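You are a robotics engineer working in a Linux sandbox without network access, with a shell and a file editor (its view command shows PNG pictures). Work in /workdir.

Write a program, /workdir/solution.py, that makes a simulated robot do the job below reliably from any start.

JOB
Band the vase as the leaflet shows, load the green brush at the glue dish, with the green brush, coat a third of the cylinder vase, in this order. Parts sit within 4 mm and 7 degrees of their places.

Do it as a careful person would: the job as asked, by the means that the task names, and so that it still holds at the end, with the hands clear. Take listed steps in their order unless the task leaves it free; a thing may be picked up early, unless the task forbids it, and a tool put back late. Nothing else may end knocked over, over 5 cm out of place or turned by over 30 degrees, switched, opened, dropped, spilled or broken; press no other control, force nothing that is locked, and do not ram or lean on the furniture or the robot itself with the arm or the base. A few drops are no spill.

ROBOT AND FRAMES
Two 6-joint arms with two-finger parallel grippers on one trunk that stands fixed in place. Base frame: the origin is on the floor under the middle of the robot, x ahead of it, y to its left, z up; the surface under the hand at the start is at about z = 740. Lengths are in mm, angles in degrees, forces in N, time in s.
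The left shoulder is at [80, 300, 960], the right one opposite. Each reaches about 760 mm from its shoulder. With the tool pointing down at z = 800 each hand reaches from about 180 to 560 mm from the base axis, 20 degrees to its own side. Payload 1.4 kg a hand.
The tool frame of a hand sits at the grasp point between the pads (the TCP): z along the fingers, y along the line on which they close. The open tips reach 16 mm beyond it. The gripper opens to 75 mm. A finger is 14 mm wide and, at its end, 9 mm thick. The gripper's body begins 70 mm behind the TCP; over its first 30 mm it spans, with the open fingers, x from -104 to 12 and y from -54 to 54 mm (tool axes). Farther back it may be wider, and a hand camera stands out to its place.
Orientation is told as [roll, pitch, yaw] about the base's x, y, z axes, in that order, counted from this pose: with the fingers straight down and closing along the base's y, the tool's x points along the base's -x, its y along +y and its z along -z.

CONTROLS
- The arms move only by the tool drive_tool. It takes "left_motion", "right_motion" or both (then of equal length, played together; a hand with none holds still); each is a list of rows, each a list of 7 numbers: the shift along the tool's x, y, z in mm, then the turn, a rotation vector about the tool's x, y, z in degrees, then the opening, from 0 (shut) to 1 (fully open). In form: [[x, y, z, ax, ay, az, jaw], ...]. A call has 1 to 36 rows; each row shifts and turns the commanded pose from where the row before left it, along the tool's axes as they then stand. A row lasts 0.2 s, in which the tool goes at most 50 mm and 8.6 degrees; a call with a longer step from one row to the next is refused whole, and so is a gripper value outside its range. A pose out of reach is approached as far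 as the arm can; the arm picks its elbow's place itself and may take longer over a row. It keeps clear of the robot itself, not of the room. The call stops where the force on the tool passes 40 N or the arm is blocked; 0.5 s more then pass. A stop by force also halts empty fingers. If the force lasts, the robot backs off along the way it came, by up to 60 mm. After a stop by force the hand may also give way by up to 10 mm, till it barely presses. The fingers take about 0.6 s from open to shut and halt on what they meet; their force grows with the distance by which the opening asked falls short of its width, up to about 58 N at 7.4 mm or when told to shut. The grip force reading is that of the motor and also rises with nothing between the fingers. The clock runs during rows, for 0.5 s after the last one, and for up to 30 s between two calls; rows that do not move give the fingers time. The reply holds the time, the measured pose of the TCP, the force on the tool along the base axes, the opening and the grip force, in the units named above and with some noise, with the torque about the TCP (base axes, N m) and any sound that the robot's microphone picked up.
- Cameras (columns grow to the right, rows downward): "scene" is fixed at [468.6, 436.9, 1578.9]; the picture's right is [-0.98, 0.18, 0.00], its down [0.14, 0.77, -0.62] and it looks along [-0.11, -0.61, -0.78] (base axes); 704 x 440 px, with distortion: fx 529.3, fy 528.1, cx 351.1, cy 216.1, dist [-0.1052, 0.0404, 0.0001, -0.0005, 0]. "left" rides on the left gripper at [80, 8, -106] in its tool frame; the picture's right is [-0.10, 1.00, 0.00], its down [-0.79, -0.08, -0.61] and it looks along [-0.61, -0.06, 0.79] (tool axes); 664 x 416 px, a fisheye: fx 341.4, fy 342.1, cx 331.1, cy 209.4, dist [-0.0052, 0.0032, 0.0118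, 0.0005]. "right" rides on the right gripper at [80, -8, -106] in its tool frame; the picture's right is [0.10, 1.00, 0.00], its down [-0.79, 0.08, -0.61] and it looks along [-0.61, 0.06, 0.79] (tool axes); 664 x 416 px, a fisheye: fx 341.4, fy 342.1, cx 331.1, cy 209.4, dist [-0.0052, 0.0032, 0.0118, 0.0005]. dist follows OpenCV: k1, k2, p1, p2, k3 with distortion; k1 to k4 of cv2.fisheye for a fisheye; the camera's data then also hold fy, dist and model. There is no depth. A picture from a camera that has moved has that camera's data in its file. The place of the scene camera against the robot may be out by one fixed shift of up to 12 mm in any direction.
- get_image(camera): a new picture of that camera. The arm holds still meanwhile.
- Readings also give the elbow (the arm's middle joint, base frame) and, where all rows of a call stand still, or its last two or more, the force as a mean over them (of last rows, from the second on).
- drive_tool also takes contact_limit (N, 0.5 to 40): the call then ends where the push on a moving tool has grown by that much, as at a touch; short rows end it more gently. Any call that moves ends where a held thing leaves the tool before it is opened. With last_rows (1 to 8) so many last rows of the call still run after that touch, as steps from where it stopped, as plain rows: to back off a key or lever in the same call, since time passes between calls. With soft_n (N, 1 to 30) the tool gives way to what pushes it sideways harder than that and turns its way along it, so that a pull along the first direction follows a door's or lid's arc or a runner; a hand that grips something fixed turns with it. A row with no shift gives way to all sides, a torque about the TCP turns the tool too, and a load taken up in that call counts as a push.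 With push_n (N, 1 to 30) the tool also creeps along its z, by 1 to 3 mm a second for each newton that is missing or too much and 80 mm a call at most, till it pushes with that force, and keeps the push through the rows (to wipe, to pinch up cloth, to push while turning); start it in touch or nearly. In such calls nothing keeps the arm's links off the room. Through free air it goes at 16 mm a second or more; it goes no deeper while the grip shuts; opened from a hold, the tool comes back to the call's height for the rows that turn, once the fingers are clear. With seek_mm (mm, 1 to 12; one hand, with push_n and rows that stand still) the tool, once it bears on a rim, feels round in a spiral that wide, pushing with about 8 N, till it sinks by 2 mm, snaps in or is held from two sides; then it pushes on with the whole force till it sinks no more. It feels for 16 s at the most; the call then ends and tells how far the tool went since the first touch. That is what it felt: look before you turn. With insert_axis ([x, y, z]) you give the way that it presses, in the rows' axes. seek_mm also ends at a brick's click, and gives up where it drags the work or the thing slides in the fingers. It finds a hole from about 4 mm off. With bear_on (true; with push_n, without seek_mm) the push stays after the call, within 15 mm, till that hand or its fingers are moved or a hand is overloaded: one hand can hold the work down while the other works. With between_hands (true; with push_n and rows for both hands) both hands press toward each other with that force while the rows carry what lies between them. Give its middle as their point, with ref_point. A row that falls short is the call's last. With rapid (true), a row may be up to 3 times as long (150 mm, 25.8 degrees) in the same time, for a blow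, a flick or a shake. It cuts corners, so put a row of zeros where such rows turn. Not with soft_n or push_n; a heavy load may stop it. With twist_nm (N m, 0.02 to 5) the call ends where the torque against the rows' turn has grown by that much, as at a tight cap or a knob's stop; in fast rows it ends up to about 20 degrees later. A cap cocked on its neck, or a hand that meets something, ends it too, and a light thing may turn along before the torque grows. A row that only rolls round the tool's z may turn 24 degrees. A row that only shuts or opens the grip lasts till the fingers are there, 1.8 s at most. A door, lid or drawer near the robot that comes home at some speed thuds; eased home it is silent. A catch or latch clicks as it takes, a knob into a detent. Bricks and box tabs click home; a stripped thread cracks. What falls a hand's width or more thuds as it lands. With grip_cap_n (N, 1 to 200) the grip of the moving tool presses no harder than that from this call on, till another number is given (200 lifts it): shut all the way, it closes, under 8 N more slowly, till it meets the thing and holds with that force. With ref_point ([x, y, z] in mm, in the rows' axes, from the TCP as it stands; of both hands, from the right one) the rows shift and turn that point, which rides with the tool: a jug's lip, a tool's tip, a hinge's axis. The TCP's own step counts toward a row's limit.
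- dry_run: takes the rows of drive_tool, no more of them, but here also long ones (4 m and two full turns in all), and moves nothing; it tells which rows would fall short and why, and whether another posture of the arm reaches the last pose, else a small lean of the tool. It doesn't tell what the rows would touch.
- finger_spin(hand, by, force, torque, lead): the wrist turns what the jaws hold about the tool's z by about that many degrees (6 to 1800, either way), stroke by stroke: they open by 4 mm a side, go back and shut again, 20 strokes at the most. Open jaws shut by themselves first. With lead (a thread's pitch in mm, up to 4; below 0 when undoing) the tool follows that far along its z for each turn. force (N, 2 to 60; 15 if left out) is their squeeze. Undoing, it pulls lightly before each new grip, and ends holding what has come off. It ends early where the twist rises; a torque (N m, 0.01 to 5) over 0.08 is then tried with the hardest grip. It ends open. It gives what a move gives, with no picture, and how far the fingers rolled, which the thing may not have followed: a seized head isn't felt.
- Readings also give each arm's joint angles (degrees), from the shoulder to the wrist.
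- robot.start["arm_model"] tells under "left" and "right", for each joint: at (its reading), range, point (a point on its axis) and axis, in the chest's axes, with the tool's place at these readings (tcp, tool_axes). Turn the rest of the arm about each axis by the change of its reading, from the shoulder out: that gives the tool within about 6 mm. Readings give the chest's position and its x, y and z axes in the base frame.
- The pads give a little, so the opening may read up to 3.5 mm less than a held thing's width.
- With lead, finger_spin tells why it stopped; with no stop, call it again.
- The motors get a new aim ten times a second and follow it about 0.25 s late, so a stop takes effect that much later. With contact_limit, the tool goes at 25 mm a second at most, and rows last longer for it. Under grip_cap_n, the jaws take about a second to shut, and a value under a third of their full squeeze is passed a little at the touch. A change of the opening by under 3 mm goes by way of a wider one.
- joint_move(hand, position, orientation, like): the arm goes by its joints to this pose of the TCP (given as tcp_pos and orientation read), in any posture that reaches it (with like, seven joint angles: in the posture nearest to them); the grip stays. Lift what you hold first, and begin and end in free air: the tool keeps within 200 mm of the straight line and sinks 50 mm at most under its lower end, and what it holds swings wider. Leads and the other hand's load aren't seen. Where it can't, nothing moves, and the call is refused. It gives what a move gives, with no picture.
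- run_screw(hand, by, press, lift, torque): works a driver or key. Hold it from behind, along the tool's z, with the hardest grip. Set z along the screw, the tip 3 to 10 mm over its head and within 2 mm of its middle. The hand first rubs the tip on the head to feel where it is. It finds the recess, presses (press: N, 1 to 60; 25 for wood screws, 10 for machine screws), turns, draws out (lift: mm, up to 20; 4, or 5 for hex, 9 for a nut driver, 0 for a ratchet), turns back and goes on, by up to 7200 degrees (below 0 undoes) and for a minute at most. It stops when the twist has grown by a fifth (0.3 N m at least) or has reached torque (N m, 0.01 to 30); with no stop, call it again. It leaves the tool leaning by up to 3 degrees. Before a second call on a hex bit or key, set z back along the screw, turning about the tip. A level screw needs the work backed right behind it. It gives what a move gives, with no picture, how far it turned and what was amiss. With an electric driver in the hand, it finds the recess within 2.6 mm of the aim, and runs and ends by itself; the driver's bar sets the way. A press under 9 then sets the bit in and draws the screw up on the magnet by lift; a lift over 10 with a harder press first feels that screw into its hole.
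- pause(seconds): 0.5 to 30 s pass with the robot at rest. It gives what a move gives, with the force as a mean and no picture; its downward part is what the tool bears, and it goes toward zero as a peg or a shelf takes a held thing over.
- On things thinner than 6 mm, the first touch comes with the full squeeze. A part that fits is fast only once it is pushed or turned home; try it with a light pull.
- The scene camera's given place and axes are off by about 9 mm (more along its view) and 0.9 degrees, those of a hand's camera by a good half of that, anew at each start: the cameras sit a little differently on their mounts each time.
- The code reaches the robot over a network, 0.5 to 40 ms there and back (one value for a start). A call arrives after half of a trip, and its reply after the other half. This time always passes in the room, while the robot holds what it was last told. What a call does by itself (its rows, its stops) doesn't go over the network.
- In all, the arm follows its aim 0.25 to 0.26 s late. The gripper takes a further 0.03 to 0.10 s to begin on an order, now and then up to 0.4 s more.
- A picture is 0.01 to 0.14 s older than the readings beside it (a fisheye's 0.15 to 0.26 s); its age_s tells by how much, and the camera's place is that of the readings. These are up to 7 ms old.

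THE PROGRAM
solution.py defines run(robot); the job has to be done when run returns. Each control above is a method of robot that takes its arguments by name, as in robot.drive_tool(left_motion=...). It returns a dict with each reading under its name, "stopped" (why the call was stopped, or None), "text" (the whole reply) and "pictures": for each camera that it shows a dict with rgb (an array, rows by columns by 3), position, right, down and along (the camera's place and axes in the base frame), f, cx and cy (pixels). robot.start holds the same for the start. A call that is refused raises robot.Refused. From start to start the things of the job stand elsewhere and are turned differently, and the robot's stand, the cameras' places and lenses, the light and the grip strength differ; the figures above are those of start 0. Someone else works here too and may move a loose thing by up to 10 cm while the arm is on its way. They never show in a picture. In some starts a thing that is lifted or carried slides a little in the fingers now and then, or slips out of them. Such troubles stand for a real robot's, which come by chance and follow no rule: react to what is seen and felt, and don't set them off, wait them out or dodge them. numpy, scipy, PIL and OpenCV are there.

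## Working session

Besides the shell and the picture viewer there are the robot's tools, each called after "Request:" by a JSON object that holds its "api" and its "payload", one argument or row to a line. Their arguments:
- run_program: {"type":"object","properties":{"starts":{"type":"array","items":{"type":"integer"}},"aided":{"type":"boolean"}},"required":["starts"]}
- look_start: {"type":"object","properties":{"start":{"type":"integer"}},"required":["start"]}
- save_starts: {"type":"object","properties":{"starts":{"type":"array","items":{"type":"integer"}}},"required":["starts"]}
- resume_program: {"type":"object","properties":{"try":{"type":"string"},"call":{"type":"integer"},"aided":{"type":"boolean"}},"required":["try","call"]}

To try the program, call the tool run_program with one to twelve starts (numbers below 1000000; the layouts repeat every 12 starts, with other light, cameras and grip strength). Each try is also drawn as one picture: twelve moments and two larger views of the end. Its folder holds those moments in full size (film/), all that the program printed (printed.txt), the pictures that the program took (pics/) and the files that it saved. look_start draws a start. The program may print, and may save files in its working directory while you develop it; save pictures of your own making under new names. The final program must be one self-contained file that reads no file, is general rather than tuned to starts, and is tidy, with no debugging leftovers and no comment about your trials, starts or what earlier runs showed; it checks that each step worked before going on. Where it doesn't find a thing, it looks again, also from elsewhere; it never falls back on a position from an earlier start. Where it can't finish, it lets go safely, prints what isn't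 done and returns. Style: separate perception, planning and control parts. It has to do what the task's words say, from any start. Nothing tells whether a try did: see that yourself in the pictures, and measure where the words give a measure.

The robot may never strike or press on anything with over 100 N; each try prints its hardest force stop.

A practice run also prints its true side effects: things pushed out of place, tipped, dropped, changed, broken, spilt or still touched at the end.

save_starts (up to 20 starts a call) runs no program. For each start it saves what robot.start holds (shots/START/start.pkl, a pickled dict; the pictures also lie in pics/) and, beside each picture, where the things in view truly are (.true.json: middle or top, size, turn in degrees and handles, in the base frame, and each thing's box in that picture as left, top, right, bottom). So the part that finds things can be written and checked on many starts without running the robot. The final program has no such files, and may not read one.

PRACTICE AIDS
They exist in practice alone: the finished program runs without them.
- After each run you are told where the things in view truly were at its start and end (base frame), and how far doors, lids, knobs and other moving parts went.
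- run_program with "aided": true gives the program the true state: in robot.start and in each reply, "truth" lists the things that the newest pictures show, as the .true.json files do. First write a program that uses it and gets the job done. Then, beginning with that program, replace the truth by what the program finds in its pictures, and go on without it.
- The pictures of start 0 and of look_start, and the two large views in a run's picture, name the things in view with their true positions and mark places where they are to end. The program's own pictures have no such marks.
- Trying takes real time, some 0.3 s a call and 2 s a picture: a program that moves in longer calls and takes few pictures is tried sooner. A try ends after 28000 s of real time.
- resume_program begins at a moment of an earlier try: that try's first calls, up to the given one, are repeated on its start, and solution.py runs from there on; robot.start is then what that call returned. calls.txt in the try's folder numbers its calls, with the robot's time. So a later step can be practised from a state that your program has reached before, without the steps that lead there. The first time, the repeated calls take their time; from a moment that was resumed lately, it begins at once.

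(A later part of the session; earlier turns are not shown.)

```bash
cd /workdir && ls -la . src tools exp runs | head -150 && wc -l src/*.py
```

```text
.:
total 100
drwxr-xr-x 10 agent agent  4096 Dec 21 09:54 .
drwxr-xr-x 22 root  root   4096 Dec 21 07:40 ..
drwxr-xr-x  2 agent agent  4096 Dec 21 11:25 exp
drwxr-xr-x  2 agent agent  4096 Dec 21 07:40 pics
drwxr-xr-x 35 agent agent  4096 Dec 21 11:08 runs
drwxr-xr-x 34 agent agent  4096 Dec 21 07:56 shots
-rw-r--r--  1 agent agent 51305 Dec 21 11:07 solution.py
drwxr-xr-x  2 agent agent  4096 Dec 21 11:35 src
drwxr-xr-x  3 agent agent  4096 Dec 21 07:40 start0
drwxr-xr-x  2 agent agent  4096 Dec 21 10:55 tools
drwxr-xr-x  2 agent agent  4096 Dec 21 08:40 viz

exp:
total 352
drwxr-xr-x  2 agent agent   4096 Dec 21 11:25 .
drwxr-xr-x 10 agent agent   4096 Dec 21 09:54 ..
-rw-r--r--  1 agent agent    528 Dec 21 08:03 a1.py
-rw-r--r--  1 agent agent   1579 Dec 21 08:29 a2.py
-rw-r--r--  1 agent agent   2394 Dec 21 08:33 a3.py
-rw-r--r--  1 agent agent   1536 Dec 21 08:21 a4.py
-rw-r--r--  1 agent agent    416 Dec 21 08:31 a5.py
-rw-r--r--  1 agent agent    579 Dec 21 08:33 a6.py
-rw-r--r--  1 agent agent   1171 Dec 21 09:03 b1.py
-rw-r--r--  1 agent agent   1340 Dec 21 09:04 b2.py
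-rw-r--r--  1 agent agent   5302 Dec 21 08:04 base.py
-rw-r--r--  1 agent agent   2419 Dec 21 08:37 c1.py
-rw-r--r--  1 agent agent    934 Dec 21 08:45 d1.py
-rw-r--r--  1 agent agent    530 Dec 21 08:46 d2.py
-rw-r--r--  1 agent agent   1397 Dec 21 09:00 d3.py
-rw-r--r--  1 agent agent    584 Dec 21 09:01 d4.py
-rw-r--r--  1 agent agent   1693 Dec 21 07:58 e1.py
-rw-r--r--  1 agent agent   5509 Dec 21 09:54 e10.py
-rw-r--r--  1 agent agent   2770 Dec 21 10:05 e11.py
-rw-r--r--  1 agent agent   2959 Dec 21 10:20 e12.py
-rw-r--r--  1 agent agent   1615 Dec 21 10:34 e13.py
-rw-r--r--  1 agent agent   2122 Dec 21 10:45 e14.py
-rw-r--r--  1 agent agent   1916 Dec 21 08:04 e2.py
-rw-r--r--  1 agent agent   1075 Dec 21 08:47 e3.py
-rw-r--r--  1 agent agent   1938 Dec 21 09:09 e4.py
-rw-r--r--  1 agent agent   1549 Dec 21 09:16 e5.py
-rw-r--r--  1 agent agent   1771 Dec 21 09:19 e6.py
-rw-r--r--  1 agent agent   2334 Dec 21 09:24 e7.py
-rw-r--r--  1 agent agent   2179 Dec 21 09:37 e8.py
-rw-r--r--  1 agent agent   3794 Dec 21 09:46 e9.py
-rw-r--r--  1 agent agent   3451 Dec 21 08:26 f1.py
-rw-r--r--  1 agent agent    970 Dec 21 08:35 f2.py
-rw-r--r--  1 agent agent   2267 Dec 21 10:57 g1.py
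-rw-r--r--  1 agent agent   1024 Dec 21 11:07 h1.py
-rw-r--r--  1 agent agent   3410 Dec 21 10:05 paint.py
-rw-r--r--  1 agent agent  40749 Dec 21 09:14 poses.pkl
-rw-r--r--  1 agent agent 143640 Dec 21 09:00 rec.pkl
-rw-r--r--  1 agent agent   5061 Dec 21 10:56 rig.py
-rw-r--r--  1 agent agent   1929 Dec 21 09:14 s1.py
-rw-r--r--  1 agent agent   1568 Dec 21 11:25 t1.py
-rw-r--r--  1 agent agent   4023 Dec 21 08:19 vis.py

runs:
total 140
drwxr-xr-x 35 agent agent 4096 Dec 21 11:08 .
drwxr-xr-x 10 agent agent 4096 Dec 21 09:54 ..
drwxr-xr-x  3 agent agent 4096 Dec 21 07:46 002_start2
drwxr-xr-x  3 agent agent 4096 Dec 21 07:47 003_start1
drwxr-xr-x  4 agent agent 4096 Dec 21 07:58 005_start2
drwxr-xr-x  4 agent agent 4096 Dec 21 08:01 006_start2
drwxr-xr-x  4 agent agent 4096 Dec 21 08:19 007_start7
drwxr-xr-x  4 agent agent 4096 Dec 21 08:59 008_start7
drwxr-xr-x  4 agent agent 4096 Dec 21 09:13 009_start7
drwxr-xr-x  4 agent agent 4096 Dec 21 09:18 010_start7
drwxr-xr-x  4 agent agent 4096 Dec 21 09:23 011_start7
drwxr-xr-x  4 agent agent 4096 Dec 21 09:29 012_start7
drwxr-xr-x  4 agent agent 4096 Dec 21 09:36 013_start7
drwxr-xr-x  4 agent agent 4096 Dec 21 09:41 014_start7
drwxr-xr-x  4 agent agent 4096 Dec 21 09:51 015_start9
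drwxr-xr-x  4 agent agent 4096 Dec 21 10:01 016_start9
drwxr-xr-x  4 agent agent 4096 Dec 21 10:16 017_start9
drwxr-xr-x  4 agent agent 4096 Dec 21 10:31 018_start9
drwxr-xr-x  4 agent agent 4096 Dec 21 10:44 019_start9
drwxr-xr-x  4 agent agent 4096 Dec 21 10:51 020_start9
drwxr-xr-x  4 agent agent 4096 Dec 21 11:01 021_start36
drwxr-xr-x  4 agent agent 4096 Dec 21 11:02 021_start37
drwxr-xr-x  4 agent agent 4096 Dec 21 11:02 021_start38
drwxr-xr-x  4 agent agent 4096 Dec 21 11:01 021_start39
drwxr-xr-x  4 agent agent 4096 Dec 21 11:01 021_start40
drwxr-xr-x  4 agent agent 4096 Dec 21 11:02 021_start41
drwxr-xr-x  4 agent agent 4096 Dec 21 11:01 021_start42
drwxr-xr-x  4 agent agent 4096 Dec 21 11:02 021_start43
drwxr-xr-x  4 agent agent 4096 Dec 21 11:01 021_start44
drwxr-xr-x  4 agent agent 4096 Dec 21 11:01 021_start45
drwxr-xr-x  4 agent agent 4096 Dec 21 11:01 021_start46
drwxr-xr-x  4 agent agent 4096 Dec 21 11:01 021_start47
drwxr-xr-x  4 agent agent 4096 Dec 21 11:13 022_start45
drwxr-xr-x  4 agent agent 4096 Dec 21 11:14 022_start46
drwxr-xr-x  4 agent agent 4096 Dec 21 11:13 022_start47

src:
total 124
drwxr-xr-x  2 agent agent  4096 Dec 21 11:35 .
drwxr-xr-x 10 agent agent  4096 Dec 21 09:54 ..
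-rw-r--r--  1 agent agent   519 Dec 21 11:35 00_head.py
-rw-r--r--  1 agent agent  2637 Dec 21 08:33 10_geometry.py
-rw-r--r--  1 agent agent   883 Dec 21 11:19 12_solids.py
-rw-r--r--  1 agent agent  7279 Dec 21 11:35 20_body.py
-rw-r--r--  1 agent agent 13859 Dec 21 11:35 30_view.py
-rw-r--r--  1 agent agent 11059 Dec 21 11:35 35_shapes.py
-rw-r--r--  1 agent agent  8500 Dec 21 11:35 36_search.py
-rw-r--r--  1 agent agent  6501 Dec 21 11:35 40_calibration.py
-rw-r--r--  1 agent agent  8827 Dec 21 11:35 45_scene.py
-rw-r--r--  1 agent agent  5517 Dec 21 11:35 50_room.py
-rw-r--r--  1 agent agent  2243 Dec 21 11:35 52_plans.py
-rw-r--r--  1 agent agent  5067 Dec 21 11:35 54_grasps.py
-rw-r--r--  1 agent agent  7170 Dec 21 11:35 60_control.py
-rw-r--r--  1 agent agent  6373 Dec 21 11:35 65_hands.py

tools:
total 40
drwxr-xr-x  2 agent agent 4096 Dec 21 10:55 .
drwxr-xr-x 10 agent agent 4096 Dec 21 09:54 ..
-rw-r--r--  1 agent agent  235 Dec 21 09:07 build.py
-rw-r--r--  1 agent agent  371 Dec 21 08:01 crop.py
-rw-r--r--  1 agent agent 5569 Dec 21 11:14 dev.py
-rw-r--r--  1 agent agent 1937 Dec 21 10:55 fake.py
-rw-r--r--  1 agent agent  737 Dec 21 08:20 grid.py
-rw-r--r--  1 agent agent  743 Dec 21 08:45 plot.py
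-rw-r--r--  1 agent agent  766 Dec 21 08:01 sheet.py
   16 src/00_head.py
  105 src/10_geometry.py
   28 src/12_solids.py
  153 src/20_body.py
  260 src/30_view.py
  221 src/35_shapes.py
  162 src/36_search.py
  125 src/40_calibration.py
  158 src/45_scene.py
  110 src/50_room.py
   46 src/52_plans.py
  107 src/54_grasps.py
  142 src/60_control.py
  129 src/65_hands.py
 1762 total
```

```bash
cd /workdir && cat src/00_head.py src/10_geometry.py src/12_solids.py src/20_body.py
```

```text
"""Band the vase as the leaflet shows, load the green brush with glue and coat a third of the vase.

Parts of this file: geometry, the robot's body, perception, planning, control, and the job.
Lengths are in mm and angles in degrees; a pose is a 4 x 4 matrix in the base frame.
"""
import copy
import itertools
import math
from dataclasses import dataclass, field, replace
from typing import Callable

import cv2
import numpy as np
from scipy.ndimage import maximum_filter
from scipy.spatial.transform import Rotation


# ======================================================================================
# Geometry
# ======================================================================================

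X, Y, Z = np.eye(3)
RAD = math.pi / 180


def unit(v):
    v = np.asarray(v, float)
    return v / np.maximum(np.linalg.norm(v, axis=-1, keepdims=True), 1e-9)


def dot(a, b):
    return np.einsum("...k,...k", a, b)


def length(v):
    return float(np.linalg.norm(v))


def turn(vector):
    """Rotation matrix of a rotation vector."""
    return cv2.Rodrigues(np.asarray(vector, float) * RAD)[0]


def turn_vector(rotation):
    return Rotation.from_matrix(rotation).as_rotvec(degrees=True)


def turn_between(a, b):
    """Rotation vector of the shortest turn that takes direction a to direction b."""
    return unit(np.cross(a, b)) * angle_between(a, b)


def angle_between(a, b):
    return math.degrees(math.atan2(length(np.cross(a, b)), float(np.dot(a, b))))


def heading(v):
    return math.degrees(math.atan2(v[1], v[0]))


def direction(yaw):
    return np.array([math.cos(yaw * RAD), math.sin(yaw * RAD), 0.0])


def wrap(angle):
    return (angle + 180) % 360 - 180


def pose(rotation=np.eye(3), position=(0, 0, 0)):
    matrix = np.eye(4)
    matrix[:3, :3] = rotation
    matrix[:3, 3] = position
    return matrix


def flat_pose(x, y, z, yaw=0.0):
    return pose(turn(yaw * Z), (x, y, z))


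def inverse(frame):
    return pose(frame[:3, :3].T, -frame[:3, :3].T @ frame[:3, 3])


def carry(frame, points):
    """Points given in a frame, in the frame's parent."""
    return np.asarray(points, float) @ frame[:3, :3].T + frame[:3, 3]


def local(frame, points):
    """Points given in a frame's parent, in the frame."""
    return (np.asarray(points, float) - frame[:3, 3]) @ frame[:3, :3]


def shifted(frame, shift):
    return pose(frame[:3, :3], frame[:3, 3] + shift)


def nudged(frame, step):
    """A frame shifted by step[:3] and turned about its own origin by step[3:], in parent axes."""
    return pose(turn(step[3:]) @ frame[:3, :3], frame[:3, 3] + step[:3])


def difference(frame, origin):
    """The step that nudges origin to frame."""
    return np.r_[frame[:3, 3] - origin[:3, 3], turn_vector(frame[:3, :3] @ origin[:3, :3].T)]


def transport(source, target):
    """Matrix that restates a small rigid step about one point as a step about another."""
    matrix = np.eye(6)
    matrix[:3, 3:] = np.cross(np.eye(3), np.asarray(target) - source).T * RAD
    return matrix


def blend(a, b, share):
    return nudged(a, difference(b, a) * share)


def tilt_of(frame):
    return angle_between(frame[:3, 2], Z)

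@dataclass
class Solid:
    """A box, or a cylinder about z with the radius half[0], centred on its frame."""
    frame: np.ndarray
    half: np.ndarray
    round: bool = False
    opaque: bool = True

    def distance(self, points):
        p = np.abs(local(self.frame, points))
        if self.round:
            p = np.stack([np.hypot(p[..., 0], p[..., 1]), np.zeros(p.shape[:-1]), p[..., 2]], -1)
        beyond = p - self.half
        outside = np.maximum(beyond, 0)
        return np.sqrt(dot(outside, outside)) + np.minimum(beyond.max(-1), 0)

    def at(self, frame):
        return replace(self, frame=frame @ self.frame)


def block(low, high):
    return Solid(pose(position=np.add(low, high) / 2), np.subtract(high, low) / 2)


def drum(radius, bottom, top):
    return Solid(pose(position=(bottom + top) / 2 * Z), np.array([radius, radius, (top - bottom) / 2]), True)



# ======================================================================================
# The robot's body
# ======================================================================================

HANDS = ("left", "right")
SIDE = {"left": 1, "right": -1}
OTHER = {"left": "right", "right": "left"}
FULL_OPENING = 75.0
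FINGERS_DOWN = np.diag([-1.0, 1.0, -1.0])

UPPER_ARM, FOREARM, WRIST_LINK = 264.0, np.array([-60.0, 0.0, 245.0]), 73.8
WRIST_TO_TCP = np.array([44.2, 0.0, 166.5])
JOINT_AXES = np.array([Z, Y, Y, Y, X, Z])
JOINT_SKEWS = np.cross(np.eye(3), JOINT_AXES[:, None])
JOINT_ZERO = np.array([0, 0, 0, 0, 90.0, 0])
JOINT_LOW = np.array([-145.0, -85.0, 22.0, -85.0, 6.0, -115.0])
JOINT_HIGH = np.array([145.0, 115.0, 170.0, 86.0, 174.0, 115.0])
LINK_MASSES = np.array([0.0, 1.0, 0.9, 0.45, 0.35, 0.55])
LINK_CENTRES = np.array([(0, 0, 0, 1), (0, 0, 132, 1), (-50, 0, 130, 1), (20, 0, 50, 1), (0, 0, 30, 1), (0, 0, 70, 1)], float)


def tool_rotation(yaw, tilt=0.0, lean=0.0):
    """Fingers down with the camera behind them as seen along `yaw`, then tilted that way and leant to its left."""
    return turn(yaw * Z) @ turn(-tilt * Y) @ turn(lean * X) @ FINGERS_DOWN


def read_pose(reply, hand):
    rotation = Rotation.from_euler("xyz", reply[hand + "_orientation"], degrees=True).as_matrix()
    return pose(rotation @ FINGERS_DOWN, reply[hand + "_tcp_pos"])


def link_frames(hand, joints):
    """Frames of the six joints and of the tool, for one posture or an array of them.

    Both arms count their angles as the right one does."""
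    angles = (np.asarray(joints) - JOINT_ZERO)[..., None, None] * RAD
    frames = np.zeros(angles.shape[:-3] + (7, 4, 4)) + np.eye(4)
    frames[..., :6, :3, :3] += np.sin(angles) * JOINT_SKEWS + (1 - np.cos(angles)) * (JOINT_SKEWS @ JOINT_SKEWS)
    frames[..., :3, 3] = [(60, 300 * SIDE[hand], 960), 20 * X, UPPER_ARM * Z, FOREARM, WRIST_LINK * Z, 0 * Z, WRIST_TO_TCP]
    for link in range(1, 7):
        frames[..., link, :, :] = frames[..., link - 1, :, :] @ frames[..., link, :, :]
    return frames


def tool_pose(hand, joints):
    return link_frames(hand, joints)[..., 6, :, :]


def solve_joints(hand, tool, slack=0.0):
    """Joint angles that give a tool pose, or None where it is out of reach."""
    wrist = carry(tool, -WRIST_TO_TCP) - (60, 300 * SIDE[hand], 960)
    swing = heading(wrist)
    rotation = turn(-swing * Z) @ tool[:3, :3]
    pitch = math.atan2(rotation[0, 2], rotation[2, 2]) % (2 * math.pi)
    out = math.hypot(wrist[0], wrist[1]) - 20 - WRIST_LINK * math.sin(pitch)
    up = wrist[2] - WRIST_LINK * math.cos(pitch)
    fore = math.hypot(FOREARM[0], FOREARM[2])
    cosine = (out ** 2 + up ** 2 - UPPER_ARM ** 2 - fore ** 2) / (2 * UPPER_ARM * fore)
    if abs(cosine) > 1:
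        return None
    bend = math.acos(cosine)
    shoulder = math.atan2(out, up) - math.atan2(fore * math.sin(bend), UPPER_ARM + fore * cosine)
    elbow = bend + math.atan2(-FOREARM[0], FOREARM[2])
    sideways = math.asin(min(max(-rotation[1, 2], -1), 1))
    roll = math.atan2(rotation[1, 0], rotation[1, 1])
    joints = np.r_[swing, np.degrees([shoulder, elbow, pitch - shoulder - elbow, sideways, roll])] + JOINT_ZERO
    return joints if np.all(joints >= JOINT_LOW - slack) and np.all(joints <= JOINT_HIGH + slack) else None


def joint_jacobian(frames, point):
    """Step of a frame at `point` on the tool per degree of each joint."""
    axes = np.einsum("jab,jb->ja", frames[:6, :3, :3], JOINT_AXES)
    return np.r_[np.cross(axes, point - frames[:6, :3, 3]).T * RAD, axes.T]


def gravity_torques(frames):
    """The arm's own weight on each joint, in N m."""
    axes = np.einsum("...jab,jb->...ja", frames[..., :6, :3, :3], JOINT_AXES)
    centres = np.einsum("...jab,jb->...ja", frames[..., :6, :3, :], LINK_CENTRES)
    moments = np.cumsum((centres * LINK_MASSES[:, None])[..., ::-1, :], axis=-2)[..., ::-1, :]
    levers = moments - frames[..., :6, :3, 3] * np.cumsum(LINK_MASSES[::-1])[::-1, None]
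    return -9.81e-3 * (axes[..., 0] * levers[..., 1] - axes[..., 1] * levers[..., 0])


def nominal_mount(hand):
    """The hand camera's pose in the tool frame."""
    side = SIDE[hand]
    axes = [[-0.0974 * side, 0.9952, 0], [-0.7871, -0.0769 * side, -0.612], [-0.6091, -0.0597 * side, 0.7908]]
    left, _, right = np.linalg.svd(np.transpose(axes))
    return pose(left @ right, (79.5, 7.75 * side, -107.1))


def box_points(xs, ys, zs):
    return np.array(list(itertools.product(xs, ys, zs)), float)


def gripper_hulls(hand, opening):
    """Convex pieces that cover the gripper as its own camera sees it, in the tool frame."""
    tip = [(7.5, 0, 15.5), (7.5, 2.2, 14.5), (-4, 0, 15.5), (-16.4, 0, 1.6)]
    waist = [(7.5, 0, -12.7), (7.5, 6.8, -12.7), (-25.5, 0, -12.7)]
    root = [(7.5, 22.5, -50.5), (7.5, 26, -68), (7.5, 0, -68), (-62, 0, -68), (-62, 26, -68)]
    hulls = [(np.array(piece) + opening / 2 * Y) * [1, side, 1] for piece in (tip + waist, waist + root) for side in (-1, 1)]
    bar = box_points((0, 7.5), SIDE[hand] * (opening / 2 + np.linspace(-36, 26, 6)), (-64, -76))
    return hulls + [bar, box_points((-100, 1), np.linspace(-50, 50, 7), (-70.5, -100))]


def ball_row(a, b, count):
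    """Balls (x, y, z, radius) evenly from one to another."""
    return np.linspace(a, b, count)


FINGER_BALLS = np.vstack([ball_row((5, 1.5, 13, 2.5), (-2, 1.5, 13, 2.5), 2), ball_row((4, 2, 5, 3.5), (-10, 2, 5, 3), 3),
                          ball_row((3, 3, -4, 4), (-16, 2, -4, 4), 3), ball_row((3, 4, -14, 5), (-22, 4, -14, 5), 3),
                          ball_row((0, 7, -28, 8), (-28, 7, -28, 8), 3), ball_row((-4, 12, -46, 12), (-42, 12, -46, 12), 3),
                          ball_row((-5, 14, -62, 13), (-70, 14, -62, 13), 4)])
PLATE_BALLS = np.c_[box_points((-90, -61, -32, -3), (-39, -13, 13, 39), [-82]), np.full(16, 16.0)]
HOUSING_BALLS = ball_row((-44, 0, -112, 34), (-44, 0, -166, 34), 3)
ARM_BALLS = {1: ball_row((0, 0, 80, 50), (0, 0, 264, 55), 5),
             2: ball_row((-55, 0, 30, 45), (-60, 0, 245, 40), 6),
             3: np.array([(-35, 0, 35, 36), (-58, 0, 74, 38)], float)}


def finger_balls(opening):
    finger = FINGER_BALLS + [0, opening / 2, 0, 0]
    return np.vstack([finger, finger * [1, -1, 1, 1]])


def palm_balls(hand):
    camera = np.vstack([ball_row((5, 0, -126, 10), (62, 6 * SIDE[hand], -114, 10), 4), (85, 8 * SIDE[hand], -112, 20)])
    return np.vstack([PLATE_BALLS, HOUSING_BALLS, camera])


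def hand_balls(hand, opening):
    """Balls that fill the gripper and its camera, in the tool frame."""
    return np.vstack([finger_balls(opening), palm_balls(hand)])


def carry_balls(frame, balls):
    return np.c_[carry(frame, balls[:, :3]), balls[:, 3]]


def backed_off(tool, distance):
    return tool @ pose(position=-distance * Z)


def body_balls(frames, on_tool):
    """The arm's balls and those on the tool in the base frame, for one posture's frames or an array of them."""
    placed = []
    for link, balls in [*ARM_BALLS.items(), (6, on_tool)]:
        centres = balls[:, :3] @ np.swapaxes(frames[..., link, :3, :3], -1, -2) + frames[..., link, None, :3, 3]
        placed.append(np.concatenate([centres, np.broadcast_to(balls[:, 3:], centres.shape[:-1] + (1,))], axis=-1))
    return np.concatenate(placed, axis=-2)
```

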